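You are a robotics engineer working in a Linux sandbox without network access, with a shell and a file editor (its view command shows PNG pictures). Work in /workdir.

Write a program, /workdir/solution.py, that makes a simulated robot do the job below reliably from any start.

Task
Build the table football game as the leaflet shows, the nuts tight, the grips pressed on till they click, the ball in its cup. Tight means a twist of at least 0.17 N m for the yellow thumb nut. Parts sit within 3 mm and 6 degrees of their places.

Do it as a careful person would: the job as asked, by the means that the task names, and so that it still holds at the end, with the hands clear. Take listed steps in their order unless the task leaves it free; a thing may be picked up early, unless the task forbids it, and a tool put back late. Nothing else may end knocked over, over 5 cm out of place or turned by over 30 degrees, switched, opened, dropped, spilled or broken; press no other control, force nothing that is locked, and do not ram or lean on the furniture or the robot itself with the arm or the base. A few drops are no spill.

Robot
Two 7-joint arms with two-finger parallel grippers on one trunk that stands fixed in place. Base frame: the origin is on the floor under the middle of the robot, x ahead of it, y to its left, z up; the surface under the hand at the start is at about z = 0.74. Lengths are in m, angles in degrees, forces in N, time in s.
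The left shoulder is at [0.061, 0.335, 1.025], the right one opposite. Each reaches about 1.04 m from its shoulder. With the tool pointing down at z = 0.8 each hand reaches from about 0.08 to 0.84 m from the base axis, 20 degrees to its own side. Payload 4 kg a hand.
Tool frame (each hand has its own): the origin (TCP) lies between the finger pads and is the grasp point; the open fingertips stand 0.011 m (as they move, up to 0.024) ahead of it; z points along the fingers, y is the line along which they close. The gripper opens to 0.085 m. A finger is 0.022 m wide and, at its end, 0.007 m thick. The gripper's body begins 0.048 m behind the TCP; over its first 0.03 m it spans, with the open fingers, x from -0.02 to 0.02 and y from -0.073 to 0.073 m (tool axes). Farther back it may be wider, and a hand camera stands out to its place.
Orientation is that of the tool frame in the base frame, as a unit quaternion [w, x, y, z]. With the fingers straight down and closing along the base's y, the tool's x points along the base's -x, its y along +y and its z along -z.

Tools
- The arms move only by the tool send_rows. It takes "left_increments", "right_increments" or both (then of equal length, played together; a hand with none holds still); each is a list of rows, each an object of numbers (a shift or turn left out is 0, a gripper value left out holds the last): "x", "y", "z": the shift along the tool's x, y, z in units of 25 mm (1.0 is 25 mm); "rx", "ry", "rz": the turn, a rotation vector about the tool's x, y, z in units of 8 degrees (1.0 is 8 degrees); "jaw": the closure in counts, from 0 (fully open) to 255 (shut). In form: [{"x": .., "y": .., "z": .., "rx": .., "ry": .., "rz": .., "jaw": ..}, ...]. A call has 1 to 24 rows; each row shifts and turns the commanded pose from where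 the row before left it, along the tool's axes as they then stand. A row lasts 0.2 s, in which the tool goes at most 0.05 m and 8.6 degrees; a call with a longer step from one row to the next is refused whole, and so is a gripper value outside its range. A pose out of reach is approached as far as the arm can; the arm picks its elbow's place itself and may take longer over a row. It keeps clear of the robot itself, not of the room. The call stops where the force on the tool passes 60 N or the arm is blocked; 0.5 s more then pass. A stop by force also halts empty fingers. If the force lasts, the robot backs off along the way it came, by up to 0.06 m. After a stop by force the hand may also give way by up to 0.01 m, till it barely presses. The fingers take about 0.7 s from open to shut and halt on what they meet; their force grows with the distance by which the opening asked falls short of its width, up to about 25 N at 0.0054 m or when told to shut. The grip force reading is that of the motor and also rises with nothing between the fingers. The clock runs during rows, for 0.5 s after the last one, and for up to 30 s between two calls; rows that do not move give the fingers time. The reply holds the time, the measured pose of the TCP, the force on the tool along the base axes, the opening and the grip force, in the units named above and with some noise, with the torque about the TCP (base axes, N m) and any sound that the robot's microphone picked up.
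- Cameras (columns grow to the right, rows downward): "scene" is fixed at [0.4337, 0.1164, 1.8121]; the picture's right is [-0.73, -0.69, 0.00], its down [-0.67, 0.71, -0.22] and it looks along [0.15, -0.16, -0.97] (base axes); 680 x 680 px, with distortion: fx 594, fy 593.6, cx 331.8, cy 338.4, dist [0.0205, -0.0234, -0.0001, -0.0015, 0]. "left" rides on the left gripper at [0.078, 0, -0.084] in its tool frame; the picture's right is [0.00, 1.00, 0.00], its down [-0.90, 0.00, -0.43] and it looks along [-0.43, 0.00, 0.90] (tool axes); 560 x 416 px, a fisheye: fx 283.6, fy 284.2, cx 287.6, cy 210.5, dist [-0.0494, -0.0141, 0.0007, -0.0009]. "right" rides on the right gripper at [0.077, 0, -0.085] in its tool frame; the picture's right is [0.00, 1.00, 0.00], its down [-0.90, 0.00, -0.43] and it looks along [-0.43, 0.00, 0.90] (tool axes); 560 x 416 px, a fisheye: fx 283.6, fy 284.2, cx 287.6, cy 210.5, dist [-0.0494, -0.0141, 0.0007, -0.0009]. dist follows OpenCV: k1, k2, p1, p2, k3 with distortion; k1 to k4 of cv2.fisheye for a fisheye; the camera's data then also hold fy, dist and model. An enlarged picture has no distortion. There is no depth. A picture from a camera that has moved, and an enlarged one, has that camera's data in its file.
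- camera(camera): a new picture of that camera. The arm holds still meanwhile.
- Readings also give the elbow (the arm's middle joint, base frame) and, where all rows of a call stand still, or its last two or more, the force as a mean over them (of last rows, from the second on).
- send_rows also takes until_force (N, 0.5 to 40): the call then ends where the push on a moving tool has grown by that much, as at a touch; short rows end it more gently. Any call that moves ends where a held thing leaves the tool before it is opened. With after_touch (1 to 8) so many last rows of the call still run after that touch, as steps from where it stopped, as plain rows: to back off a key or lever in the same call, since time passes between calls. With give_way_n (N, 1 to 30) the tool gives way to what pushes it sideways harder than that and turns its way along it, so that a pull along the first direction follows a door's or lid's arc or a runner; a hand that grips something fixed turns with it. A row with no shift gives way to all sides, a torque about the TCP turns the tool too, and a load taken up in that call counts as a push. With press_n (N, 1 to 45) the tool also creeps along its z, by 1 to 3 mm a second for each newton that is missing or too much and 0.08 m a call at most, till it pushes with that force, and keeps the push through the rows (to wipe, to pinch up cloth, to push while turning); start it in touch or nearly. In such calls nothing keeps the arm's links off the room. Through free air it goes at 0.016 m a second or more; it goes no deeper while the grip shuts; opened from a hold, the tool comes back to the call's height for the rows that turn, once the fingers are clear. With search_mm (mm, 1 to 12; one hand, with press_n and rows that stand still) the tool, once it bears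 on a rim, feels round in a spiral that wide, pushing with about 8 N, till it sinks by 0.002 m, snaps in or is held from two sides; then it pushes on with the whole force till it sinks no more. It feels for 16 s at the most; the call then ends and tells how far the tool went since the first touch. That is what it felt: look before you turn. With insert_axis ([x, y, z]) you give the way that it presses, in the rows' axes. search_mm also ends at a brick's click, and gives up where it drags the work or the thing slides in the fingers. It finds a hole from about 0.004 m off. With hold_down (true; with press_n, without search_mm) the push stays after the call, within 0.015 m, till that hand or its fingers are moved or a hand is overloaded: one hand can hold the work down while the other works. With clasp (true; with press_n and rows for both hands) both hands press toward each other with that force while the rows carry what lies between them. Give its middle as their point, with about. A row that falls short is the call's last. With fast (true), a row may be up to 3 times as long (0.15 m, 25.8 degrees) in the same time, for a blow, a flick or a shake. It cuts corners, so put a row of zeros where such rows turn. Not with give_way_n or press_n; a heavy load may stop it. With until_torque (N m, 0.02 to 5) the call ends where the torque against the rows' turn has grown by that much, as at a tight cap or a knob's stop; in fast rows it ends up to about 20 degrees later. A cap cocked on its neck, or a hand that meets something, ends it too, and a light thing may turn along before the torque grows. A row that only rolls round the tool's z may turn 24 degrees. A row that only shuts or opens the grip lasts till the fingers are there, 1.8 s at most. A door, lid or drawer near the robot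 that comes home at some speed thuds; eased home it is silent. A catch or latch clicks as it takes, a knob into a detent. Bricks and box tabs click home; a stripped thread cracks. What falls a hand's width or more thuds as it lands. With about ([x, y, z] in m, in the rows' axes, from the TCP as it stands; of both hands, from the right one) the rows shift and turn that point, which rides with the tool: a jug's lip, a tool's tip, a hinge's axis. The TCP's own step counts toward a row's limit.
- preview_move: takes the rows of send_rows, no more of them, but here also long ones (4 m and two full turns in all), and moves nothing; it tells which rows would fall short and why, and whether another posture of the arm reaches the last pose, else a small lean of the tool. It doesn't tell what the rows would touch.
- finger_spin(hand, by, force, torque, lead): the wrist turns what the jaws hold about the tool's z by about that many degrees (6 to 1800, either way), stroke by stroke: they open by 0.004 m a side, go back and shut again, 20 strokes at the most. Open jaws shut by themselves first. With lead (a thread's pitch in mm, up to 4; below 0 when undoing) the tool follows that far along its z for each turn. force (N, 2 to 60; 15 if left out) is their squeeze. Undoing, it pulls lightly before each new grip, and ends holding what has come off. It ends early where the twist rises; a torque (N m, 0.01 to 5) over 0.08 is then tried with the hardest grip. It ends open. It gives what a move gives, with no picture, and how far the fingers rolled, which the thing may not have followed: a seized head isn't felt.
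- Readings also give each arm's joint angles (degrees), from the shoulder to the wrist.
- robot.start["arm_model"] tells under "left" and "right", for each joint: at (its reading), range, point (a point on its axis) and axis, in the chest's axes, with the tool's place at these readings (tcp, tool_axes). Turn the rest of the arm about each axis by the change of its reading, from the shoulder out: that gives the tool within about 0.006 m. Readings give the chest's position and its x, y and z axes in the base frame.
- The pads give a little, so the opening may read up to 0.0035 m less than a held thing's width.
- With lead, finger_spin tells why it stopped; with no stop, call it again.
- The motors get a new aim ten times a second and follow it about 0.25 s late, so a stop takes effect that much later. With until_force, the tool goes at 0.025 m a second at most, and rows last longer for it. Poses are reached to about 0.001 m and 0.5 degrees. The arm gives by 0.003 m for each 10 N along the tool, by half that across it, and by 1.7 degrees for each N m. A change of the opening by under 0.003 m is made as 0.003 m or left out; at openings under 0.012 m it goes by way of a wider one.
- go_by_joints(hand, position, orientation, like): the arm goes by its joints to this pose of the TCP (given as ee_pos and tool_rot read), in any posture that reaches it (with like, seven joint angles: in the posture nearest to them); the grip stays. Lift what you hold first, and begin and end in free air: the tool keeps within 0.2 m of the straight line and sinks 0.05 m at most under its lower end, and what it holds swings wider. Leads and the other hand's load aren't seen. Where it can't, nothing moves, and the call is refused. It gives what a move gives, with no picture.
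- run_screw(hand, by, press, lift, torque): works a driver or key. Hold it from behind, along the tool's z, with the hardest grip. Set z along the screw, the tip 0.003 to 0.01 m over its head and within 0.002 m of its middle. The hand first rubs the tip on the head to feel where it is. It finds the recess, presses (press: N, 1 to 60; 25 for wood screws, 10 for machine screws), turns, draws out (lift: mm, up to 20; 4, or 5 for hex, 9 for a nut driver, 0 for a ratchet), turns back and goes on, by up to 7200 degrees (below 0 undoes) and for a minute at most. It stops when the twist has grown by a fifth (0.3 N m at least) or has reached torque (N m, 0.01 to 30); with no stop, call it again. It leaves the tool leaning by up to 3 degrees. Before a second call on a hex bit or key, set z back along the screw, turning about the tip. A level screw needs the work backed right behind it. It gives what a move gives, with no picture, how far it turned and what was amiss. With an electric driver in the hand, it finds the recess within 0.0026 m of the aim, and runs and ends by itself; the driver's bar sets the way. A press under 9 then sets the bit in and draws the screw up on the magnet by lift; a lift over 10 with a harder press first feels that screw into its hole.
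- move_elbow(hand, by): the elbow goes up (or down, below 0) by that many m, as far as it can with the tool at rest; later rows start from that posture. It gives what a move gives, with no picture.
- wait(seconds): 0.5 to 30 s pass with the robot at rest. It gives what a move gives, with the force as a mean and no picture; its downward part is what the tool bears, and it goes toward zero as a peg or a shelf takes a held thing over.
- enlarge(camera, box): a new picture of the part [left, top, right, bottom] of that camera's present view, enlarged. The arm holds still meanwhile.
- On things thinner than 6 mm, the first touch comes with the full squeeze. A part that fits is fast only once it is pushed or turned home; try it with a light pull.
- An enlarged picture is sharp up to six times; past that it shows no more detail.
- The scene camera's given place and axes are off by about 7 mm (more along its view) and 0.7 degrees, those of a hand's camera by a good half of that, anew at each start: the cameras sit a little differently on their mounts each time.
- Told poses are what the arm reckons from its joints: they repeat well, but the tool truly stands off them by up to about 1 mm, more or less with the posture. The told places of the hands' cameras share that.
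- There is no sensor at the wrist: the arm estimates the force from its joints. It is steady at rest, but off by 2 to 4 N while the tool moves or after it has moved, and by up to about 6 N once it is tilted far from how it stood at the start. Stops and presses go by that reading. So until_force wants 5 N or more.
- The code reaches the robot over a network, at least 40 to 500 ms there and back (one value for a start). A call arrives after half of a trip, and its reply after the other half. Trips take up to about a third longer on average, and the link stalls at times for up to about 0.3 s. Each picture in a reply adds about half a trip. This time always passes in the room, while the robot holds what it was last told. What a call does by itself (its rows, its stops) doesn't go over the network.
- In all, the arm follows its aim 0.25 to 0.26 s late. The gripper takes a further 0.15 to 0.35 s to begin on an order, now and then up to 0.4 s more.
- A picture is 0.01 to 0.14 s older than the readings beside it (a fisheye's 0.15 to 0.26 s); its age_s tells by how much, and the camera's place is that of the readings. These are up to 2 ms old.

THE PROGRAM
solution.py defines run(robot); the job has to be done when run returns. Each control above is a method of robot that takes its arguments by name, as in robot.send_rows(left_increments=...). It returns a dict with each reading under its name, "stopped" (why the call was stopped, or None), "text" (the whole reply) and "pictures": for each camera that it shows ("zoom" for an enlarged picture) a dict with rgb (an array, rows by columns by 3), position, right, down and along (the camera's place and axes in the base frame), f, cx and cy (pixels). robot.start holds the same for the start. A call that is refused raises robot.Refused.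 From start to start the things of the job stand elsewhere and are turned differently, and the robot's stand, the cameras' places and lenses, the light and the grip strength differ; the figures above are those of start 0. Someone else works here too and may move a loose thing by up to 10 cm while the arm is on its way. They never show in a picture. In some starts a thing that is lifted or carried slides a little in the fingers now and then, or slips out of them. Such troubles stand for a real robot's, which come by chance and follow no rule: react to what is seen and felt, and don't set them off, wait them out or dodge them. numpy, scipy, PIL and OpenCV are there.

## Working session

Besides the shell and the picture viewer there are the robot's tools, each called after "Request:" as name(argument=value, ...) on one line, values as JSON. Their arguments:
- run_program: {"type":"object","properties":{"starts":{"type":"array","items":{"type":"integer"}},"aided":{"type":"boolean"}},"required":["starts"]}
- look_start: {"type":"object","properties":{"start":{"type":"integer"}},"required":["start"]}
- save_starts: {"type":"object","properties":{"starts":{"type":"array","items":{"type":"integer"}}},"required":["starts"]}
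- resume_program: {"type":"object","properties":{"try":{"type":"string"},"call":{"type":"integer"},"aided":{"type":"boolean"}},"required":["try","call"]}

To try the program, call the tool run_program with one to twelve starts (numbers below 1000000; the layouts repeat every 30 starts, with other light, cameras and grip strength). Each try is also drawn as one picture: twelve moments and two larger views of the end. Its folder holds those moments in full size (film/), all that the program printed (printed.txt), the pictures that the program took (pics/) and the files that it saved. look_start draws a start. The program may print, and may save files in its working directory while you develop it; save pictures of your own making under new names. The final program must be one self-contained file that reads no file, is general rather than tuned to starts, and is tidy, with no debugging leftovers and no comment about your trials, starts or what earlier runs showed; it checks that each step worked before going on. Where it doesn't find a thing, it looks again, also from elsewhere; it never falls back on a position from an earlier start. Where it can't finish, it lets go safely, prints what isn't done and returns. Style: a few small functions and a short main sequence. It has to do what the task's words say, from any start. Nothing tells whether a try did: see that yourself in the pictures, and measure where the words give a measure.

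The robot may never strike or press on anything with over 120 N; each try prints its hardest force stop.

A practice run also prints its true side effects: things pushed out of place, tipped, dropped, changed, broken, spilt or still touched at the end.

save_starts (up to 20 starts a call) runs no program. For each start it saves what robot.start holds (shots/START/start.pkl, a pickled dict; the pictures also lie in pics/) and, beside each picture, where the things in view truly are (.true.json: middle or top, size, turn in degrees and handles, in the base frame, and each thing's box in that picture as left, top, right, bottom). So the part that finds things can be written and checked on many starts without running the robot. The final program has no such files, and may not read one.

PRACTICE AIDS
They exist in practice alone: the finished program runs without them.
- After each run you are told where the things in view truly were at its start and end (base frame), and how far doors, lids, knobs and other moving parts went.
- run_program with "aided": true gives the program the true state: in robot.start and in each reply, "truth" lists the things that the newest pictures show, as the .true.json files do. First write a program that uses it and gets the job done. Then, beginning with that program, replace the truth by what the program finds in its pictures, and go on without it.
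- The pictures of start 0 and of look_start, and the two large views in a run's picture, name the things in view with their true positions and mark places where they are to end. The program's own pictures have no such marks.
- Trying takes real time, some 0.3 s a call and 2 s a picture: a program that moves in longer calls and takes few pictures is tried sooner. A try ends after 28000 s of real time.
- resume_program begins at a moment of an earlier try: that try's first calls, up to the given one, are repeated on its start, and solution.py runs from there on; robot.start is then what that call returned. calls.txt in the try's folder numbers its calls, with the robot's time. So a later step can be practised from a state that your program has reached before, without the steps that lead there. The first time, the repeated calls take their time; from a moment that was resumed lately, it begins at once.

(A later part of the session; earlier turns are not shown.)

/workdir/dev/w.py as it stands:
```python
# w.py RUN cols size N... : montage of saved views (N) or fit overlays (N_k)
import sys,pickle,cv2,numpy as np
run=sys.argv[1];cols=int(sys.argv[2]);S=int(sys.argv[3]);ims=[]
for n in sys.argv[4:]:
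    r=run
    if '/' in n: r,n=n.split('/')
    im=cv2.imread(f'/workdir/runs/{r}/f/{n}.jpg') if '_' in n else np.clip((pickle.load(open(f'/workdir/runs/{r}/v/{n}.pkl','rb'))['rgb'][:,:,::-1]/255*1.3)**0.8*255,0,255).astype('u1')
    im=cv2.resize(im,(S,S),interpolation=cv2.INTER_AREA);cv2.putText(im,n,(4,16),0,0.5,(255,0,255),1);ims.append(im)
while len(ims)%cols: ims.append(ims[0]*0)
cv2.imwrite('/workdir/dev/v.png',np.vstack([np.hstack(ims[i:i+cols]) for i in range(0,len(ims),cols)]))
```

```bash
cd /workdir/dev; cat d_find.py; cat f_steps.py; cat z_run.py
```

```text
# ---------------------------------------------------------------- finding things

CELL = 0.002


def footprint(solids, low, size):
    """The height of the solids over each cell of a grid."""
    heights = np.zeros(size, np.float32)
    for _, corners in sorted(solids, key=lambda solid: solid[1][:, 2].max()):
        cells = np.round((corners[:, :2] - low)[:, ::-1] / CELL * 8).astype(np.int32)
        cv2.fillConvexPoly(heights, cv2.convexHull(cells), corners[:, 2].max(), shift=3)
    return heights


def radius(solids):
    return np.linalg.norm(corners_of(solids)[:, :2], axis=1).max()


def stamp(solids, yaw):
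    """The cells that the solids cover when turned, round their origin."""
    half = int(radius(solids) / CELL) + 5
    return (footprint(placed(solids, shift(z=1) @ turn(z=yaw)), -half * CELL, (2 * half + 1,) * 2) > 0).astype(np.uint8)


def grown(grid, by):
    return cv2.dilate(grid, cv2.getStructuringElement(cv2.MORPH_ELLIPSE, (2 * round(by / CELL) + 1,) * 2))


def clearance(free):
    """How far each cell is from the nearest that isn't free."""
    return cv2.distanceTransform(np.uint8(free), cv2.DIST_L2, 3) * CELL


class Plan:
    """What several views show of a rectangle of the table, as seen from straight above."""

    def __init__(self, views, low, high, known=()):
        self.views, self.low, self.known = views, np.array(low, float), known
        self.grid = np.stack(np.meshgrid(*(np.arange(a, b, CELL) for a, b in zip(low, high)), indexing="ij"), -1)
        self.size = self.grid.shape[:2]
        self.layers = {}

    def layer(self, colour, height):
        """How much each cell is of this colour at this height, where nothing known hides it; steep views count most."""
        if (colour, height) not in self.layers:
            points = np.dstack([self.grid, np.full(self.size, height)])
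            higher = [("hidden", np.maximum(corners, [-9, -9, height])) for _, corners in self.known if corners[:, 2].max() > height]
            total, weights = 0.0, 1e-9
            for view in self.views:
                mask = cv2.erode((view.draw(higher) == 0).astype(np.float32), None, iterations=3)
                pixels, rays = view.project(points), view.pose[:3, 3] - points
                seen = sample(mask, pixels) * ((pixels > 0) & (pixels < len(mask) - 1)).all(-1)
                weight = seen * (rays[..., 2] / np.linalg.norm(rays, axis=2)) ** 10
                total, weights = total + weight * tint(sample(view.rgb, pixels), colour), weights + weight
            self.layers[colour, height] = (total / weights).astype(np.float32)
        return self.layers[colour, height]

    def matches(self, part, lie, height, allowed, count):
        """The likeliest poses of a part that lies so on a top of this height, by how its colours fit from above."""
        shape = placed(part.shape, lie)
        colours = {colour for colour, _ in shape} - {"hidden", "wood", "white", "bright"} or {"bright"}
        yaws = np.arange(0, 360, np.clip(0.3 / radius(shape), 2, 15))
        scores = np.zeros((len(yaws),) + self.size, np.float32)
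        for colour in colours:
            solids = [solid for solid in shape if solid[0] == colour]
            level = np.median([0.8 * corners[:, 2].max() + 0.2 * corners[:, 2].min() for _, corners in solids])
            layer = self.layer(colour, round(height + level, 3))
            for score, yaw in zip(scores, yaws):
                inside = stamp(solids, yaw)
                ring = grown(inside, 0.006) - inside
                score += cv2.filter2D(layer, -1, inside / inside.sum() - ring / ring.sum()) / len(colours)
        best, poses = scores.max(0) * allowed, []
        while len(poses) < count and best.max() > 0.15:
            cell = np.unravel_index(best.argmax(), self.size)
            poses.append(shift(*self.grid[cell], height) @ turn(z=yaws[scores[:, cell[0], cell[1]].argmax()]) @ lie)
            hull = [("hidden", corners_of(placed(part.shape, poses[-1])))]
            best[grown(footprint(hull, self.low, self.size), 0.008) > 0] = 0
        return poses


def likeness(views, solids, around):
    """How well the views agree with the solids: their colour inside the outline, another just outside.

    It counts for less where most of them is hidden by known things, or can't be told from those.
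    """
    inside, outside, whole = [[0.0]], [[0.0]], 1
    for view in views:
        labels, alone = view.draw(list(solids) + list(around)), view.draw(solids)
        own = np.where(alone == labels, labels, 0) * (view.draw(around) != labels)
        rim = cv2.dilate(own, None, iterations=4) * (alone == 0) * (labels != COLOURS.index("hidden"))
        whole += np.count_nonzero(alone * (alone != COLOURS.index("hidden")))
        for number in set(np.unique(own)) - {0, COLOURS.index("hidden")}:
            inside.append(tint(view.rgb[own == number], COLOURS[number]))
            outside.append(tint(view.rgb[(rim == number) & (labels != number)], COLOURS[number]))
    inside, outside = np.concatenate(inside), np.concatenate(outside)
    return (inside.mean() - outside.mean()) * min(1, 2 * len(inside) / whole) ** 2


FLAT, ROUND, LOOSE = [6, 6, 0.01, 0.01, 0.01, 8], [6, 6, 0.01, 0.01, 0.01, 0.01], [6, 6, 8, 12, 12, 8]


def settle(part, views, guesses, around, freedom=FLAT, search=0.008, turns=None):
    """Fit the part at each guess, also turned where it might be mistaken; gives qualities and poses, the best first."""
    results, turns = [(0.0, None)], turns or {"goal": 4, "rack": 4, "grip": 2, "nut": 2}.get(part.kind, 1)
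    for guess in guesses:
        corners = corners_of(placed(part.shape, guess))
        middle = shift(*(corners.min(0) + corners.max(0)) / 2)
        own = inv(middle) @ guess
        for spin in spins(360 // turns):
            pose, share, _ = fit(views, placed(part.shape, own), middle @ spin, freedom, around, search)
            results.append((share * likeness(views, placed(part.shape, pose @ own), around), pose @ own))
    return sorted(results, key=lambda result: -result[0])


def on_face(pose):
    """The pose rolled about its x axis till a face of a square bar is down."""
    return pose @ turn(x=-wrap(np.degrees(np.arctan2(pose[2, 1], pose[2, 2])), 90))


def rummage(part, views, results, around):
    """Improve on these fits with the part free to lean, again and again from near the best so far or rolled over."""
    dice, lever = np.random.default_rng(0), min(0.4, 0.012 / radius(part.shape))
    centre = shift(*corners_of(part.shape).mean(0))
    results = settle(part, views, [pose for _, pose in results[:10] if pose is not None], around, LOOSE, turns=1)
    for count in range(7):
        changes = [nudge(dice.normal(0, [0.004] * 3 + [0.4, lever, lever])) for _ in range(6)]
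        tries = zip(results[:1] * 7, spins(45, "x")[1:]) if count == 3 else zip(results[:3] * 2, changes)
        guesses = [pose @ centre @ change @ inv(centre) for (_, pose), change in tries if pose is not None]
        results = sorted(results + settle(part, views, guesses, around, LOOSE, turns=1), key=lambda result: -result[0])
    if part.kind == "rail":
        return settle(part, views, [on_face(pose) for _, pose in results[:2] if pose is not None], around)
    return results


# ---------------------------------------------------------------- making room

def work_place(shop):
    """Where both hands reach all of the cabinet from straight above."""
    edge = LOW[0] + CELL * shop.top[:, cells([0.5, -0.06])[1]].argmax()
    yaw = heading(shop.cabinet.pose)
    return shift(max(0.51, edge + 0.078), -0.058, TABLE) @ turn(z=yaw + wrap(90 - yaw, 180))


def drag_path(start, end):
    """Poses of the cabinet on its way; it turns only once it has left its neighbours."""
    spin = wrap(heading(end) - heading(start))
    return [shift(*start[:3, 3] * (1 - part) + end[:3, 3] * part) @ turn(z=heading(start) + spin * max(0, part - 0.15) / 0.85)
            for part in np.linspace(0, 1, 14)]


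def reserved(shop):
    """The cells that the cabinet, its rods and the fingers round it will need."""
    end = work_place(shop)
    solids = [solid for pose in drag_path(shop.cabinet.pose, end) for solid in placed(shop.cabinet.shape, pose)]
    solids += placed([box("hidden", (-125, 125), (-200, 200), (0, 1)), box("hidden", (-190, 190), (-110, 110), (0, 1))], end)
    return grown((footprint(solids, LOW, SIZE) > 0).astype(np.uint8), 0.016)


def clear_way(shop):
    """Put aside what lies where the cabinet will go; tells whether there was anything."""
    parts = lying_on(shop, reserved(shop))
    for part in parts:
        set_down(shop, *fetch(shop, part, aside(shop, part)))
    return bool(parts)


def overview(shop, arm, yaw):
    """A view of all of the cabinet, with the hand turned about so."""
    poses = [overhead(arm, downward([*shop.cabinet.pose[:2, 3], TABLE + 0.18], part * yaw) @ shift(x=-0.05)) for part in (1, 0.8, 0)]
    travel(arm, next((pose for pose in poses if arm.posture(pose, 10, 4) is not None), poses[-1]))
    return look(arm)


def sight_cabinet(shop, views):
    cabinet, bare = shop.cabinet, cabinet_shape()
    log_before = cabinet.pose
    for search in (0.012, 0.003):
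        around = shop.solids(cabinet) + cabinet.solids()[len(bare):]
        cabinet.pose, share, _ = fit(views, bare, cabinet.pose, FLAT, around, search)
    log("cabinet", share, cabinet.pose, (inv(log_before) @ cabinet.pose)[:3, 3] * 1000, rotvec(inv(log_before) @ cabinet.pose)[2])
    if share < 0.45:
        cabinet.lose()
        raise Trouble("the cabinet isn't where it was")


def drag(shop):
    """Pull the cabinet to the work place by the wall that leads the way."""
    cabinet = shop.cabinet
    path = drag_path(cabinet.pose, work_place(shop))
    way = (path[-1] - path[0])[:2, 3] / gap(path[0], path[-1])[0]
    grasps = pinches([(x, y, 52) for x in (-65, 65) for y in (-86, 86)], 12, 14, leans=(0,))
    grasps += pinches([(x, y, 52) for x in (-146, 146) for y in (-52, 52)], 12, 14, 90, leans=(0,))
    options = []
    for arm in shop.arms.values():
        room = Room(arm, shop, shop.solids(cabinet))
        for grasp in grasps:
            levers = [(pose @ grasp.tool - pose)[:2, 3] for pose in path]
            astray = np.mean([np.linalg.norm(lever / np.linalg.norm(lever) - way) for lever in levers])
            options.append((sum(room.cost(pose @ grasp.tool, 30) for pose in path[::6]) / 3 + 3 * astray, arm, grasp))
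    cost, arm, grasp = min(options, key=lambda option: option[0])
    log("drag", cost, arm.side, grasp.tool, path[0], path[-1])
    if cost == np.inf:
        raise Trouble("the cabinet is out of reach")
    shop.use(arm.side).jaws(28)
    travel(arm, cabinet.pose @ grasp.tool @ shift(z=-0.09))
    sight_cabinet(shop, [look(arm)])
    cabinet.lose()
    arm.check(arm.move(cabinet.last @ grasp.tool, until_force=8), "no way down to the cabinet's wall")
    arm.jaws(0)
    if not 0.008 < arm.opening < 0.016:
        raise Trouble("the fingers missed the cabinet's wall")
    arm.move(*[pose @ grasp.tool for pose in path], step=0.008, until_force=30)
    cabinet.last = arm.pose @ inv(grasp.tool)
    arm.jaws(28)
    arm.move(arm.aim @ shift(z=-0.06))
    cabinet.pose = study(shop, cabinet, cabinet.last)[1]
    need(cabinet)


def make_room(shop):
    """Bring the cabinet to the work place, unless it is there, and fit the cameras to it anew."""
    drags = 0
    for near, square in ((0.02, 8), (0.01, 4), (0.012, 5)):
        distance, angle = gap(shop.cabinet.pose, work_place(shop))
        if distance < near and angle < square:
            break
        for _ in range(3):
            if clear_way(shop):
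                review(shop)
                need(shop.cabinet)
        drag(shop)
        drags += 1
    for side in shop.arms if drags else ():
        calibrate(shop, shop.use(side), [], shop.cabinet.pose[:3, 3] + 0.17 * UP)


# ---------------------------------------------------------------- mounting

def free_seats(shop, part):
    taken = [other.seat for other in shop.parts if other.seat is not None and other.kind == part.kind]
    return [seat for seat in part.seats if not any(np.allclose(seat, other) for other in taken)]


def seating(shop, part, arm):
    """The stop at the part's free seats; a rod that lies on its side may go in askew, to be righted there."""
    bare = placed(cabinet_shape(), shop.cabinet.pose) + shop.rack.solids()
    room = Room(arm, shop, bare, care=0.15, back=max(0.06, part.entry + 0.025))
    steepest = {"nut": 1, "rod": 35}.get(part.kind, 22)
    slants = [(0, np.eye(4))] + [(10, turn(x=roll)) for roll in (-60, 60) if part.kind == "rod"]
    poses = [(effort, shop.cabinet.pose @ seat @ slanted) for seat in free_seats(shop, part) for effort, slanted in slants]

    def rate(tool, grasp):
        inward = (shop.cabinet.pose - tool)[:2, 3]
        cost = room.cost(tool, grasp.width + 4, steepest) + 0.3 * (1 - tool[:2, 0] @ inward / (np.linalg.norm(inward) + 0.03))
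        if part.kind == "grip" and cost < np.inf:
            outward = -np.sign(inward @ shop.cabinet.pose[:2, 1]) * shop.cabinet.pose[:3, 1]
            cost += room.cost(shift(*0.045 * outward) @ tool, grasp.width + 4)
        return cost + (grasp.width == 42)
    return [Stop(part, poses, rate)]


def bring(shop, part):
    """Take the part; gives the arm and the pose in the cabinet that it is bound for."""
    arm, pose = fetch(shop, part, lambda arm: seating(shop, part, arm))
    return arm, inv(shop.cabinet.pose) @ pose


def aim_at(shop, arm, place, height):
    """Look at the cabinet from above and from over a place in it, and at the load; a rail shows best over the field."""
    hover = shift(z=height) @ shop.cabinet.pose @ place @ inv(arm.held)
    above = overview(shop, arm, heading(hover))
    if arm.load.kind == "rail":
        inspect_hold(arm)
    travel(arm, hover)
    sight_cabinet(shop, [above, look(arm)])
    inspect_hold(arm)
    travel(arm, shift(z=height) @ shop.cabinet.pose @ place @ inv(arm.held))


def feel_in(arm, start, home, slack, backing=None):
    """Push the load from a start till the tool is home; where it bears too soon, try again a little to each side."""
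    way = (home - start)[:3, 3] / gap(start, home)[0]
    across = np.cross(way, home[:3, 1])
    for count in range(26):
        offset = turn(*way * 137.5 * count)[:3, :3] @ across * 0.0007 * np.sqrt(count) / np.linalg.norm(across)
        if count:
            arm.move(shift(*offset) @ start)
        if count and backing:
            backing.regain(arm.reply)
        arm.move(shift(*offset + 0.003 * way) @ home, step=0.002, until_force=8 if count else 6)
        short = (home - arm.pose)[:3, 3] @ way
        log("feel", count, 1000 * short, 1000 * (arm.pose[:3, 3] - home[:3, 3]), arm.force, backing.pose if backing else "")
        if short < slack:
            return True
    return False


def lower(shop, arm, place, proud=0.0):
    """Set the load down into a place, or so far proud of it."""
    part, slack = arm.load, {"goal": 0.04, "rail": 0.005, "ball": 0.007}.get(arm.load.kind, 0.002)
    aim_at(shop, arm, place, part.entry + 0.025)
    above, home = (shift(z=height) @ shop.cabinet.pose @ place @ inv(arm.held) for height in (part.entry + 0.004, proud))
    arm.check(arm.move(above, until_force=7), f"no way down with the {part.name}")
    arm.trim(above)
    if not feel_in(arm, above, home, slack):
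        shop.cabinet.lose()
        raise Trouble(f"the {part.name} doesn't go in")


def take_seat(shop, part, pose):
    """Count the part as mounted if this pose is at one of its seats; a rod may swing a little there."""
    twists = [turn(x=roll) for roll in (-2.5, 0, 2.5)] if part.kind == "rod" else part.twists
    for seat in free_seats(shop, part):
        misses = [gap(shop.cabinet.pose @ seat @ twist, pose) for twist in twists]
        if any(distance < 0.003 and (angle < 5 or part.kind == "ball") for distance, angle in misses):
            part.seat, part.pose = seat, None
            shop.cabinet.shape = shop.cabinet.shape + placed(part.shape, seat)
            return True
    return False


def leave(shop, arm, place):
    """Let go of the load and see that it sits in its seat."""
    part = arm.load
    release(arm)
    close, *views = look(arm, placed(part.shape, part.last)), look(arm), overview(shop, arm, heading(arm.aim))
    for view in views:
        view.blind += masked(placed(part.shape, part.last))
    sight_cabinet(shop, views)
    pose, around = shop.cabinet.pose @ place, shop.solids()
    if part.kind == "ball":
        quality = tint(close.rgb[close.draw(placed(part.shape, pose) + around) == COLOURS.index("bright")], "white").mean() - 0.3
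    else:
        pose = fit([close], part.shape, pose, [3, 3, 0.3, 5 if part.kind == "rod" else 0.5, 0.5, 2], around, 0.004)[0]
        quality = close.agreement(placed(part.shape, pose), around)
    log("seated", part.name, quality, (inv(shop.cabinet.pose @ place) @ pose)[:3, 3] * 1000, rotvec(inv(shop.cabinet.pose @ place) @ pose))
    if quality < 0.3 or not take_seat(shop, part, pose):
        raise Trouble(f"the {part.name} isn't seen to sit right")


def fasten(shop, arm, place):
    """Let go of a load that has been felt or heard to be fast in its place."""
    part = arm.load
    take_seat(shop, part, shop.cabinet.pose @ place)
    release(arm)


def mount(shop, part):
    if not take_seat(shop, part, part.pose):
        arm, place = bring(shop, part)
        lower(shop, arm, place)
        leave(shop, arm, place)


def spin(arm, by, **options):
    """Turn the load till it is tight or off, or has gone round by about so much; gives how far it went."""
    rolled = 0
    while abs(rolled) < abs(by):
        arm.take(arm.robot.finger_spin(hand=arm.side, by=np.sign(by) * 1800, lead=np.sign(by) * PITCH, **options))
        arm.aim, rolled = arm.pose, rolled + max(abs(arm.reply["fingers rolled"]), 30)
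        show(arm, "spin")
        if arm.reply["stopped"]:
            break
    return rolled


PITCH, SNUG, TIGHT = 1.0, 0.3, 0.22


def screw_nut(shop, part):
    """Run a nut down till it is snug or, if the fingers slip before that, at least tight."""
    arm, place = bring(shop, part)
    lower(shop, arm, place, 0.006)
    if (inv(shop.cabinet.pose @ place) @ arm.pose @ arm.held)[2, 3] < 0.004:
        raise Trouble("the thumb nut misses its stud")
    rolled = spin(arm, 2400, torque=SNUG)
    if not arm.reply["stopped"]:
        rolled += spin(arm, 900, torque=TIGHT)
    ending = arm.reply["stopped"] or ""
    log("rolled", rolled, ending)
    if "torque asked" in ending and rolled > 1800:
        return fasten(shop, arm, place)
    if "nothing" in ending:
        part.last, arm.load = arm.pose @ arm.held, None
    else:
        spin(arm, -rolled - 720)
        arm.jaws(0)
    raise Trouble("the thumb nut doesn't run down its stud")


def back_rod(shop, arm, rod):
    """Set the hand's shut fingers behind the rod's plain end; gives the poses on its way back."""
    room, home = Room(arm, shop, shop.solids(shop.cabinet)), shop.cabinet.pose @ rod.seat
    stops = [grasp.tool for grasp in pinches([(-123, 0, 0)], 0, 10, rolls=(-35, -25, 25, 35), leans=(0,))]
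    stop = min((stop for stop in stops if (home @ stop)[1, 2] * arm.sign < 0), key=lambda stop: room.cost(home @ mm(x=-20) @ stop, 0))
    behind = home @ mm(x=-20) @ stop
    log("back", room.cost(behind, 0), behind)
    arm.jaws(0)
    travel(arm, shift(z=0.05) @ behind)
    arm.check(arm.move(behind, home @ stop, until_force=8), f"no way to the end of the {rod.name}")
    arm.trim(home @ stop)
    show(arm, "rod backed")
    return behind, shift(z=0.05) @ behind


def squeeze(arm, other, axis):
    """Push both hands toward each other, a little at a time, until the grip clicks."""
    aims = arm.aim, other.aim
    for hand, way in [(arm, -0.003), (other, 0.003)] * 8:
        if clicked(arm, other):
            break
        hand.push(way * axis)
        log("squeeze", hand.side, hand.pose, hand.force)
        if hand.reply["stopped"] or abs(hand.force @ axis) > 32:
            break
    for part in (0.3, 0.5, 1):
        for hand, aim in zip((arm, other), aims):
            hand.push(part * (aim[:3, 3] - hand.aim[:3, 3]))


def clicked(*arms):
    return any(sound in arm.sounds for arm in arms for sound in ("snap", "click"))


def press_grip(shop, part):
    arm, place = bring(shop, part)
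    other = next(hand for hand in shop.arms.values() if hand is not arm)
    rod = min((rod for rod in shop.parts if rod.kind == "rod"), key=lambda rod: abs(rod.seat[0, 3] - place[0, 3]))
    aim_at(shop, arm, place @ mm(x=45), 0.04)
    clear, near, home = (shop.cabinet.pose @ place @ mm(x=out) @ inv(arm.held) for out in (45, 27, 0))
    arm.check(arm.move(clear, near, until_force=8), f"no way to the tip of the {rod.name}")
    arm.trim(near)
    away, axis = back_rod(shop, other, rod), (shop.cabinet.pose @ place)[:3, 0]
    arm.sounds = other.sounds = ""
    if feel_in(arm, near, shift(*0.004 * axis) @ home, 0.005, other):
        squeeze(arm, other, axis)
    if not clicked(arm, other):
        arm.move(near, clear, step=0.004, until_force=15)
        other.move(*away)
        shop.cabinet.lose()
        raise Trouble(f"the {part.name} doesn't click")
    other.move(*away)
    arm.take(other.reply)
    arm.trim(home)
    fasten(shop, arm, place)


# ---------------------------------------------------------------- the job

def let_go(shop):
    """Leave both hands empty and clear; a load goes back to where it was taken from."""
    for arm in shop.arms.values():
        if arm.load is None:
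            arm.jaws(1000 * arm.opening + 10)
        if arm.aim[2, 3] < CLEAR + 0.03 and not arm.move(shift(z=0.06) @ arm.aim, until_force=12) and arm.load:
            release(arm)
    for arm in shop.arms.values():
        if arm.load is not None:
            touch_down(shop.use(arm.side), arm.source)
            release(arm)


def prepare(shop, part):
    """Have the cabinet at the work place, and count the part out of the rack if it is in it."""
    need(shop.cabinet, shop.rack)
    make_room(shop)
    if part.berth is not None:
        need(shop.rack)
        part.pose, part.berth = shop.rack.pose @ part.berth, None
        shop.stock()
    need(part)


def persist(shop, part):
    """Mount a part; after a mishap, let go, look for what is lost and begin again."""
    job = {"nut": screw_nut, "grip": press_grip}.get(part.kind, mount)
    for attempt in range(8):
        try:
            if attempt:
                let_go(shop)
            if shop.rack.pose is None and shop.rack.last is None:
                survey(shop)
                save(shop, "survey")
            elif attempt:
                review(shop)
            if part.seat is None:
                prepare(shop, part)
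                job(shop, part)
            return True
        except (Trouble, ValueError, cv2.error, shop.robot.Refused) as trouble:
            print(f"{part.name}: {trouble}")
            log("TROUBLE", trouble)
            strict(trouble)
            shop.retries += 1
    return False


def stand_clear(shop):
    for _ in range(3):
        try:
            let_go(shop)
            shop.use("left")
            return park(shop.arms["left"])
        except (Trouble, shop.robot.Refused) as trouble:
            print(f"standing clear: {trouble}")


def run(robot):
    shop = Shop(robot)
    for part in shop.parts:
        if not persist(shop, part):
            break
    stand_clear(shop)
    missing = [part.name for part in shop.parts if part.seat is None]
    print("Not mounted: " + ", ".join(missing) if missing else "The game is built.")
```

```bash
cd /workdir; python3 dev/w.py 046_start216 4 400 441 443 445 459 461 463 471 473 475 518 520 522; ls runs/046_start216/f | tr '\n' ' ' | cut -c1-1500
```

```text
459_0.jpg 471_0.jpg 518_0.jpg 565_0.jpg 610_0.jpg 695_0.jpg 707_0.jpg 
```

View /workdir/dev/v.png

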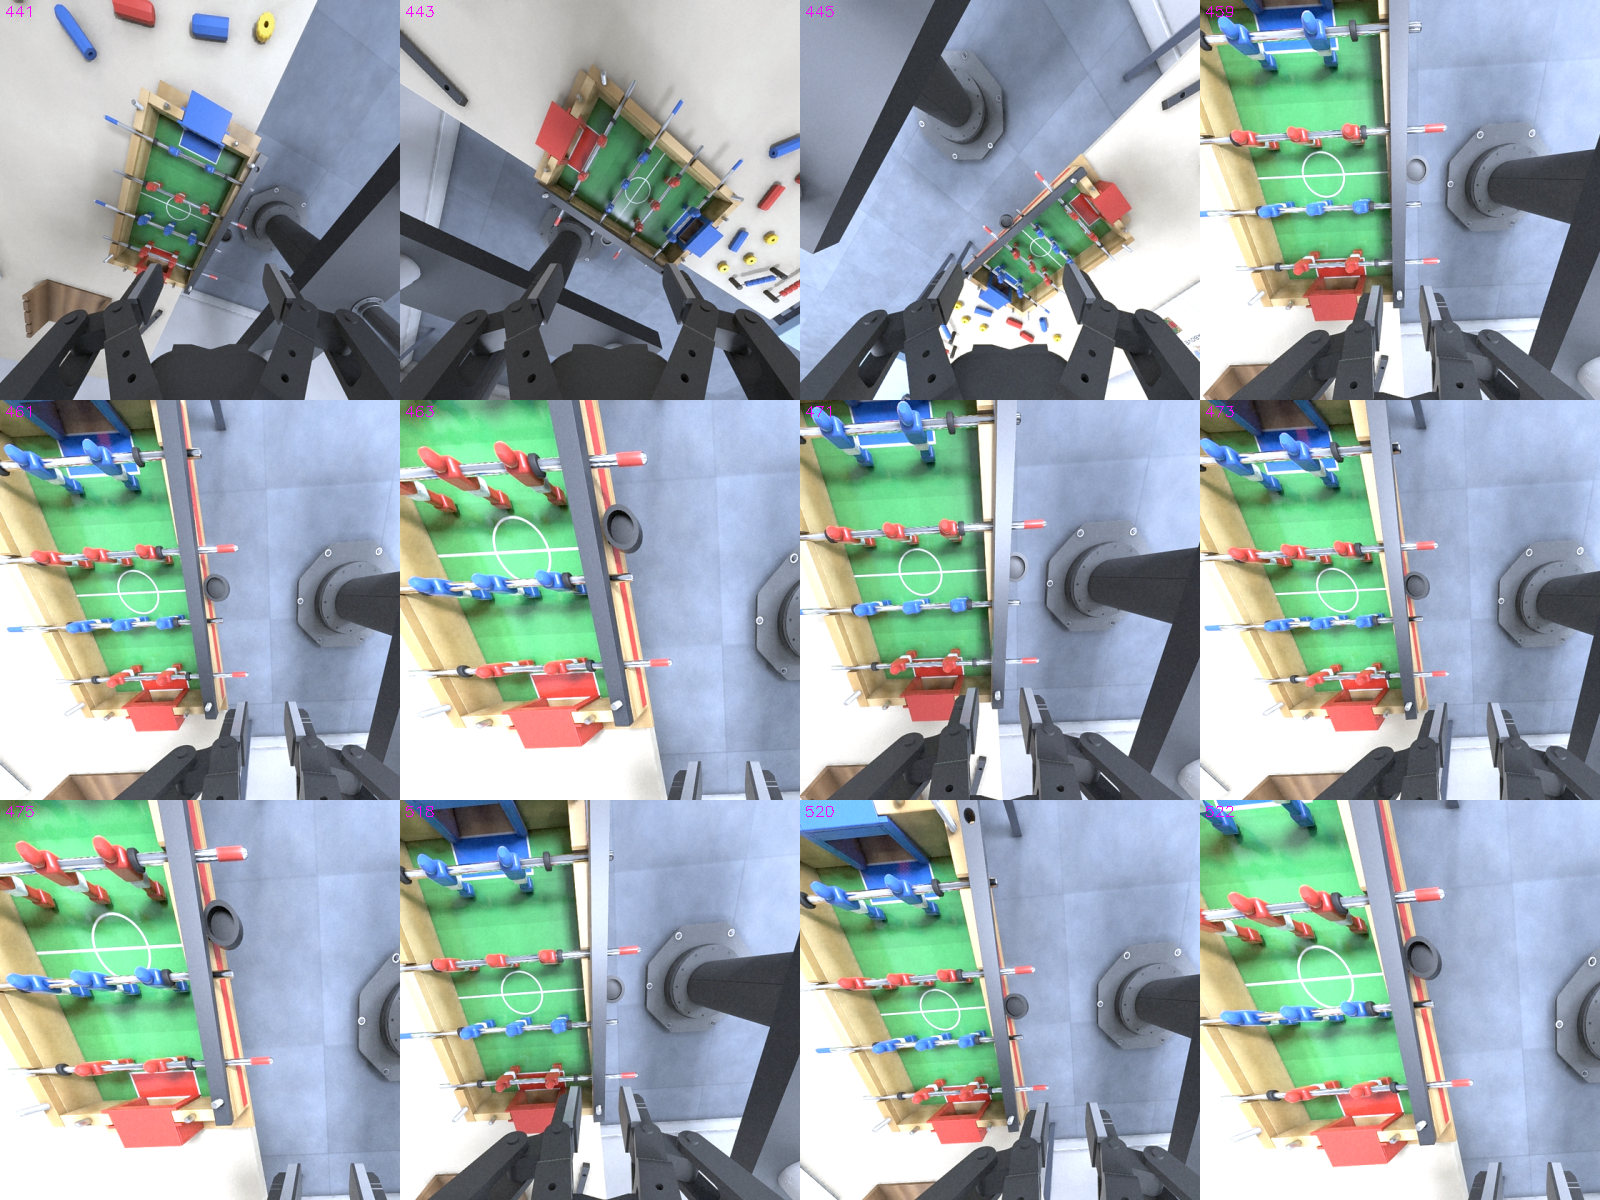

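```bash
cd /workdir/dev; cat lib.py; cat q22.py; cat dbg.py | head -150; cat c_models.py | head -150
```

```text
import os
_src=''.join(open('/workdir/dev/'+f).read() for f in ('a_base.py','b_vision.py','c_models.py','d_find.py','e_shop.py','f_steps.py'))
exec(_src)
import pickle
np.set_printoptions(suppress=True, precision=2, linewidth=200)
def log(*a): pass
def show(*a): pass
def loadv(run,n):
    d=pickle.load(open(f'/workdir/runs/{run}/v/{n}.pkl','rb'))
    v=View.__new__(View); v.__dict__=d; v.rgb=d['rgb'].astype('f4')/255*1.6
    return v
def P(x,y,z,yaw): return shift(x/1000,y/1000,z/1000)@turn(z=yaw)
def overlay(v,solids,box=None,S=560,around=()):
    im=np.clip(v.rgb*190,0,255).astype('u1')[:,:,::-1].copy()
    if box is None:
        px=v.project(corners_of(solids)); c=(px.min(0)+px.max(0))/2; r=np.ptp(px,axis=0).max()/2+20; box=(*(c-r),*(c+r))
    k=S/(box[2]-box[0])
    im=cv2.warpAffine(im,np.array([[k,0,-k*box[0]],[0,k,-k*box[1]]]),(S,S),flags=cv2.INTER_CUBIC)
    for col,c in solids:
        h=cv2.convexHull(((v.project(c)-box[:2])*k*8).astype('i4')); cv2.polylines(im,[h],True,(255,255,0),1,cv2.LINE_AA,shift=3)
    return im
def montage(ims,cols):
    while len(ims)%cols: ims.append(ims[0]*0)
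    cv2.imwrite('/workdir/dev/v.png',np.vstack([np.hstack(ims[i:i+cols]) for i in range(0,len(ims),cols)]))

def ground(self, pixels, height):
    """Where these pixels' rays meet a level plane."""
    flat = (np.asarray(pixels, float) - self.centre) / self.focal
    rays = np.concatenate([flat, np.ones_like(flat[..., :1])], -1) @ self.pose[:3, :3].T
    return self.pose[:3, 3] + rays * (height - self.pose[2, 3]) / np.minimum(rays[..., 2:], -0.01)

View.ground=ground
import sys;sys.argv=sys.argv[:1]
exec(open('/workdir/dev/sim.py').read())
np.set_printoptions(suppress=True,precision=2,linewidth=200)
shop=make(12);ko=reserved(shop)
print('rack',shop.rack.pose[:2,3])
for p in sorted(shop.loose(), key=lambda part: -corners_of(part.shape)[:, 2].max()):
    if (ko*footprint(p.solids(),LOW,SIZE)).any():
        if p.kind=='rail':
            arm=shop.arms['left'];room=Room(arm,shop,shop.solids(p));start=Stop(p,[(0,p.pose)],lambda t,g:room.cost(t,wide(g)))
            print(p.pose[:2,3],[(*(s[:2,3]*1000).round().tolist(),round(heading(s)),round(float(start.to(t)),1)) for s,t in zip(spots(shop,p,arm),table_stops(shop,p,arm,p.lies[:1]))])
        print(p.name,go(shop,p,lambda arm: table_stops(shop,p,arm,p.lies[:1])),p.pose[:3,3])


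import pickle, time, os
_LOG = open('log.txt', 'w')
_T = {'robot': None, 'n': 0, 't': 0}
def _fmt(v):
    if isinstance(v, np.ndarray) and v.shape == (4, 4):
        s = np.linalg.norm(slant(v))
        return '[%.1f %.1f %.1f y%.1f%s]' % (*(v[:3, 3] * 1000), heading(v), ' s%.1f' % s if s > 0.05 else '')
    if isinstance(v, (float, np.floating)): return '%.4g' % v
    if isinstance(v, np.ndarray): return str(np.round(v, 2))
    if isinstance(v, tuple): return '(' + ','.join(map(_fmt, v)) + ')'
    return str(v)
def log(*a):
    print('#%d t%.0f' % (_T['n'], _T['t']), *map(_fmt, a), file=_LOG, flush=True)
def show(a, tag='', cond=True):
    if not cond: return
    r = a.reply
    extra = [l[:400] for l in r['text'].split('\n') if not l.startswith(('left_', 'right_', 'time_s', 'chest', 'left joints', 'right joints', 'stopped'))]
    log(tag, a.side[0], a.pose, 'off', ((a.pose[:3, 3] - a.aim[:3, 3]) * 1000).round(1), 'F', a.force, 'T', r[a.side + '_torque'], 'o', a.opening, r[a.side + '_grasp_force'], 'J', a.joints.round().astype(int), r['stopped'] and r['stopped'][:200], *extra)
class Spy:
    def __init__(self, robot, first=0):
        self.r = robot; self.start = robot.start; self.Refused = robot.Refused; _T['n'] = first
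        if not first: _T['start'] = dict(robot.start, pictures={k: dict(v, rgb=None) for k, v in robot.start['pictures'].items()})
    def __getattr__(self, name):
        f = getattr(self.r, name)
        def call(**k):
            _T['n'] += 1
            r = f(**k)
            _T['t'] = r.get('time_s', _T['t'])
            if name == 'finger_spin' and not _T.get('keys'): _T['keys'] = 1; log('KEYS', [k for k in r if not k.startswith(('left', 'right'))])
            if 'truth' in r: _T['truth'] = r['truth']
            t = r.get('text', '')
            if r.get('stopped') and 'as was asked' not in r['stopped'] and 'torque asked' not in r['stopped'] and 'it sank' not in r['stopped']: log('STOPPED', r['stopped'][:250])
            for l in t.split('\n'):
                if l.lower().startswith(('sound', 'heard', 'microphone')): log('SOUND', l[:150])
            return r
        return call
_look = look
def look(arm, at=None, margin=25):
    before = arm.pose; v = _look(arm, at, margin)
    print(_T['n'], arm.side[0], int(arm.load is not None), _fmt((inv(before) @ arm.pose)[:3, 3] * 1000), _fmt(rotvec(inv(before) @ arm.pose)), _fmt(arm.pose), file=open('drift.txt', 'a'))
    os.makedirs('v', exist_ok=True)
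    q = View.__new__(View); q.__dict__ = dict(v.__dict__); q.rgb = (np.clip(v.rgb / 1.6, 0, 1) * 255).astype('u1')
    pickle.dump(dict(q.__dict__, tool=arm.pose, side=arm.side), open('v/%d.pkl' % _T['n'], 'wb'))
    return v
def save(shop, name):
    ps = [shop.cabinet, shop.rack] + shop.parts
    d = dict(start=_T['start'], n=_T['n'], top=shop.top, backdrop=shop.backdrop.astype('f2'), retries=shop.retries,
             parts=[(p.pose, p.seat, p.last, p.berth) for p in ps],
             arms={s: {k: v for k, v in a.__dict__.items() if k not in ('robot', 'reply', 'load', 'lens')} for s, a in shop.arms.items()})
    pickle.dump(d, open('state_%s.pkl' % name, 'wb')); log('STATE', name)
def restore(robot, path):
    d = pickle.load(open('/workdir/runs/' + path, 'rb'))
    spy = Spy(robot, d['n']); spy.start = _T['start'] = d['start']
    shop = Shop(spy)
    shop.top, shop.backdrop, shop.retries = d['top'], d['backdrop'].astype('f4'), d['retries']
    for p, q in zip([shop.cabinet, shop.rack] + shop.parts, d['parts']):
        p.pose, p.seat, p.last, p.berth = q
        if p.seat is not None: shop.cabinet.shape = shop.cabinet.shape + placed(p.shape, p.seat)
    shop.stock()
    for s, a in shop.arms.items():
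        a.__dict__.update(d['arms'][s]); a.take(robot.start); a.aim = a.pose
    return shop
_fit = fit
def fit(views, solids, guess, freedom, around=(), search=0.006, mount_freedom=None):
    out = _fit(views, solids, guess, freedom, around, search, mount_freedom)
    if len(views) == 1 or _T.get('all'):
        v = views[-1]; im = np.clip(v.rgb * 190, 0, 255).astype('u1')[:, :, ::-1].copy()
        P, n, c = v.outline(placed(solids, out[0]), around)
        if len(P):
            m, f = v.edges(P, n, c, 3)
            for u, mm_, ff in zip(v.project(P), m, f):
                cv2.circle(im, tuple(np.round(u * 8).astype(int)), 5, (255, 255, 0) if ff and abs(mm_) < 1.5 else (255, 0, 255), -1, shift=3)
        os.makedirs('f', exist_ok=True); k = 0
        while os.path.exists('f/%d_%d.jpg' % (_T['n'], k)): k += 1
        cv2.imwrite('f/%d_%d.jpg' % (_T['n'], k), im, [1, 92])
    return out
np.set_printoptions(suppress=True, precision=2, linewidth=200)
def strict(t):
    _T['troubles'] = _T.get('troubles', 0) + 1
    if _T['troubles'] > MAXT: raise SystemExit(0)
MAXT = 6
def true_hold(arm):
    tr = _T.get('truth')
    if not tr: return ''
    tr = tr['things'] if isinstance(tr, dict) else tr
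    p = arm.pose @ arm.held
    pts = np.vstack([c for _, c in placed(arm.load.shape, p)]); mid = (pts.min(0) + pts.max(0)) / 2
    c = [t for t in tr if arm.load.kind in t['name'] and 'centre' in t]
    if not c: return 'no truth'
    t = min(c, key=lambda t: np.linalg.norm(np.array(t['centre']) - mid))
    return 'TRUE %s %s' % (_fmt(1000 * (np.array(t['centre']) - mid) @ arm.pose[:3, :3]), {k: v for k, v in t.items() if k not in ('name', 'centre', 'box', 'size', 'handles', 'foot_top_z')})


# ---------------------------------------------------------------- the parts (convex solids, in mm)

def mm(x=0.0, y=0.0, z=0.0, yaw=0.0):
    return shift(x / 1000, y / 1000, z / 1000) @ turn(z=yaw)


def box(colour, x, y, z):
    return colour, np.array([[a, b, c] for a in x for b in y for c in z]) / 1000


def plate(colour, x, y, z):
    """A box with its edges eased."""
    corners = box(colour, x, y, z)[1]
    inward = 0.0007 * np.sign(corners.mean(0) - corners)
    return colour, np.vstack([corners + inward * (1 - axis) for axis in np.eye(3)])


def lathe(colour, profile, at=(0, 0, 0), axis=2, sides=20):
    """A round solid from pairs of (place along the axis, radius)."""
    angles = (np.arange(sides) + 0.5) * 2 * np.pi / sides
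    rings = [np.c_[radius * np.cos(angles), radius * np.sin(angles), np.full(sides, place)]
             for place, radius in profile]
    return colour, (np.roll(np.vstack(rings), axis - 2, axis=1) + at) / 1000


def cabinet_shape():
    """x points to the blue goal, the cup hangs on the -y side."""
    solids = [box("wood", (-181, 181), (-92, 92), (0, 11.9)), box("green", (-140, 140), (-80, 80), (12,)),
              lathe("white", [(12.01, 25.9)], sides=32), lathe("green", [(12.02, 23.6)], sides=32),
              box("white", (-1.1, 1.1), (-80, 80), (12.03,)), lathe("dark", [(42, 13.5), (54, 13.5)], (0, -108, 0))]
    for side, colour in ((-1, "red"), (1, "blue")):
        solids += [box("white", (side * 109, side * 140), (-37.3, 37.3), (12.01,)),
                   box(colour, (side * 111.4, side * 138.4), (-35, 35), (12.02,)),
                   box("wood", (-152, 152), (side * 80, side * 92), (12, 64))]
        for half in (-1, 1):
            solids += [box("wood", (side * 140, side * 152), (half * 31.5, half * 92), (12, 64)),
                       lathe("hidden", [(64, 3), (88, 3)], (side * 130, half * 86, 0), sides=8),
                       lathe("hidden", [(64, 3), (76, 3)], (side * 146, half * 52, 0), sides=8)]
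    return solids


def goal_shape(colour):
    """The mouth is at -x."""
    solids = [plate(colour, x, (-30.5, 30.5), z) for x, z in (((-21, 21), (49, 52)), ((-21, -18), (42, 52)), ((18, 21), (0, 52)))]
    for side in (-1, 1):
        solids += [plate(colour, x, (side * 27.5, side * y), (0, 52))
                   for x, y in (((-21, 21), 30.5), ((-21, -18), 37), ((-4.7, -1.7), 37))]
    return solids


def rod_shape(colour, men):
    """The coloured tip is at +x."""
    solids = [lathe("dark", [(side * 58, 6), (side * 62, 6)], axis=0, sides=12) for side in (-1, 1)]
    solids += [lathe("hidden", [(-112, 3), (117, 3)], axis=0, sides=12), lathe(colour, [(117, 3.1), (132.5, 3.1)], axis=0, sides=12)]
    for x in men:
        solids += [lathe(colour, [(5, 3.5), (9, 4.9), (13, 4.9), (16, 2.5)], (x, 0, 0), sides=10),
                   box(colour, (x - 7.25, x + 7.25), (-5, 5), (-12, 5)), box("white", (x - 6, x + 6), (-4, 4), (-23, -12)),
                   box(colour, (x - 4, x + 4), (-3.5, 3.5), (-35, -23)), box(colour, (x - 5.5, x + 5.5), (-4, 4), (-43, -35))]
    return solids


def rack_shape():
    return [box("brown", (-88, 88), (-87, 87), (0, 8)), box("brown", (-88, -78), (-87, 87), (8, 58)),
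            box("brown", (78, 88), (-87, 87), (8, 58)), lathe("dark", [(42, 13.3), (54, 13.3)], (-102, 0, 0))]


def rail_shape():
    return [box("dark", (-152, 152), (-7, 7), (-6, 6))]


def nut_shape():
    return [lathe("yellow", [(0, 7.5), (4, 7.5)]), lathe("yellow", [(4, 11), (5, 12), (15, 12), (16, 11)])]


def grip_shape(colour):
    """The bore is at -x, the closed and chamfered end at +x."""
    return [lathe(colour, [(-25, 10), (21, 10), (25, 8)], axis=0, sides=8)]


def bar_shape(colour):
    solids = [lathe(colour, [(-6.3, 5), (-4.3, 7), (4.3, 7), (6.3, 5)], (13.5 * bead, 0, 27), 0, 12) for bead in range(-2, 3)]
    return solids + [lathe("dark", [(0, 6.9), (35, 6.9)], (x, 0, 0)) for x in (-52, 52)]


def ball_shape():
    return [lathe("bright", [(9.5 * np.sin(a), 9.5 * np.cos(a)) for a in np.radians(np.arange(-80, 81, 16))])]


def fingertip(opening):
    """How far the fingertips stand ahead of the TCP (mm)."""
    return 24.3 - 57.15 * (1 - np.sqrt(1 - (opening / 114.3 - 0.0976) ** 2))


def hand_shape(opening):
    """The gripper in the tool frame; its first two solids are the fingers."""
    tip, face = fingertip(opening), opening / 2
    finger = [(8.5, face, tip), (8.5, face + 7, tip), (11, face, tip - 2.5), (11, face + 8, tip - 2.5),
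              (11, face + 13, tip - 14), (11, face + 13, tip - 38), (11, face, tip - 38)]
    link = [(14, face + 13, tip - 28), (14, face + 32, tip - 46), (14, face + 2, tip - 46), (14, face + 2, tip - 36)]
    knuckle = [(20, face + 32, tip - 46), (20, face + 2, tip - 42), (20, 8, -55), (20, 66 + face / 6, -55)]
    solids = [("hidden", np.array([[half * x, side * y, z] for half in (-1, 1) for x, y, z in corners]) / 1000)
              for corners in (finger, link, knuckle) for side in (-1, 1)]
    return solids + [box("hidden", (-20, 20), (-45, 45), (-78, -48))]


@lru_cache(maxsize=None)
def hand_points(opening):
    """Points spread over the gripper, its camera and the wrist, for finding how near they come to things."""
    parts = np.linspace(0, 1, 7)[:, None, None, None]
    camera, wrist = box("hidden", (40, 100), (-25, 25), (-110, -70)), lathe("hidden", [(-300, 48), (-78, 48)], sides=8)
    solids = hand_shape(opening) + [camera, wrist]
    points = [(parts * corners[:, None] + (1 - parts) * corners).reshape(-1, 3) for _, corners in solids]
    return np.unique(np.round(np.vstack(points), 4), axis=0)


class Grasp:
    """The tool's pose in a part's frame: the fingertips reach depth past the point, the pads are width apart."""

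    def __init__(self, point, width, depth, way=0, roll=0, lean=0, flip=0):
        self.width = width
        self.tool = mm(*point, way) @ turn(x=roll) @ turn(y=lean) @ turn(x=180) @ mm(z=depth - fingertip(width), yaw=flip)

    def spare(self, lie):
        """Keep the fingertips off what the part lies on, if a slightly higher grasp does that."""
        tool = lie @ self.tool
        lift = 0.0017 - apply(tool, corners_of(hand_shape(self.width)[:2]))[:, 2].min()
        if steepness(tool) < STEEPEST and 0 < lift < 0.005:
            self.tool = inv(lie) @ shift(z=lift) @ tool


def pinches(points, width, depth, way=0, rolls=(0,), leans=range(-180, 180, 15)):
    return [Grasp(point, width, depth, way, roll, lean, flip) for point, roll, lean, flip in product(points, rolls, leans, (0, 180))]


class Part:
    """A thing on the table.

    lies: how it can rest on a flat top, the usual way first (turns about x and y); hangs: further
    ways it may be found; twists: turns that leave it looking alike; seats: where it may end, in the
    cabinet's frame; entry: how far it sinks into its seat (mm); berth: its place in the rack.
    """

    def __init__(self, name, shape, lies=((0, 0),), hangs=(), twists=(np.eye(4),), grasps=(), seats=(), entry=0, side="right"):
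        self.name, self.kind, self.shape, self.side = name, name.split()[-1], shape, side
        self.lies, self.hangs = ([self.resting(turn(*lie)) for lie in some] for some in (lies, hangs))
        self.twists, self.grasps, self.seats, self.entry = twists, grasps, seats, entry / 1000
        for grasp in grasps:
            for lie in self.lies:
```

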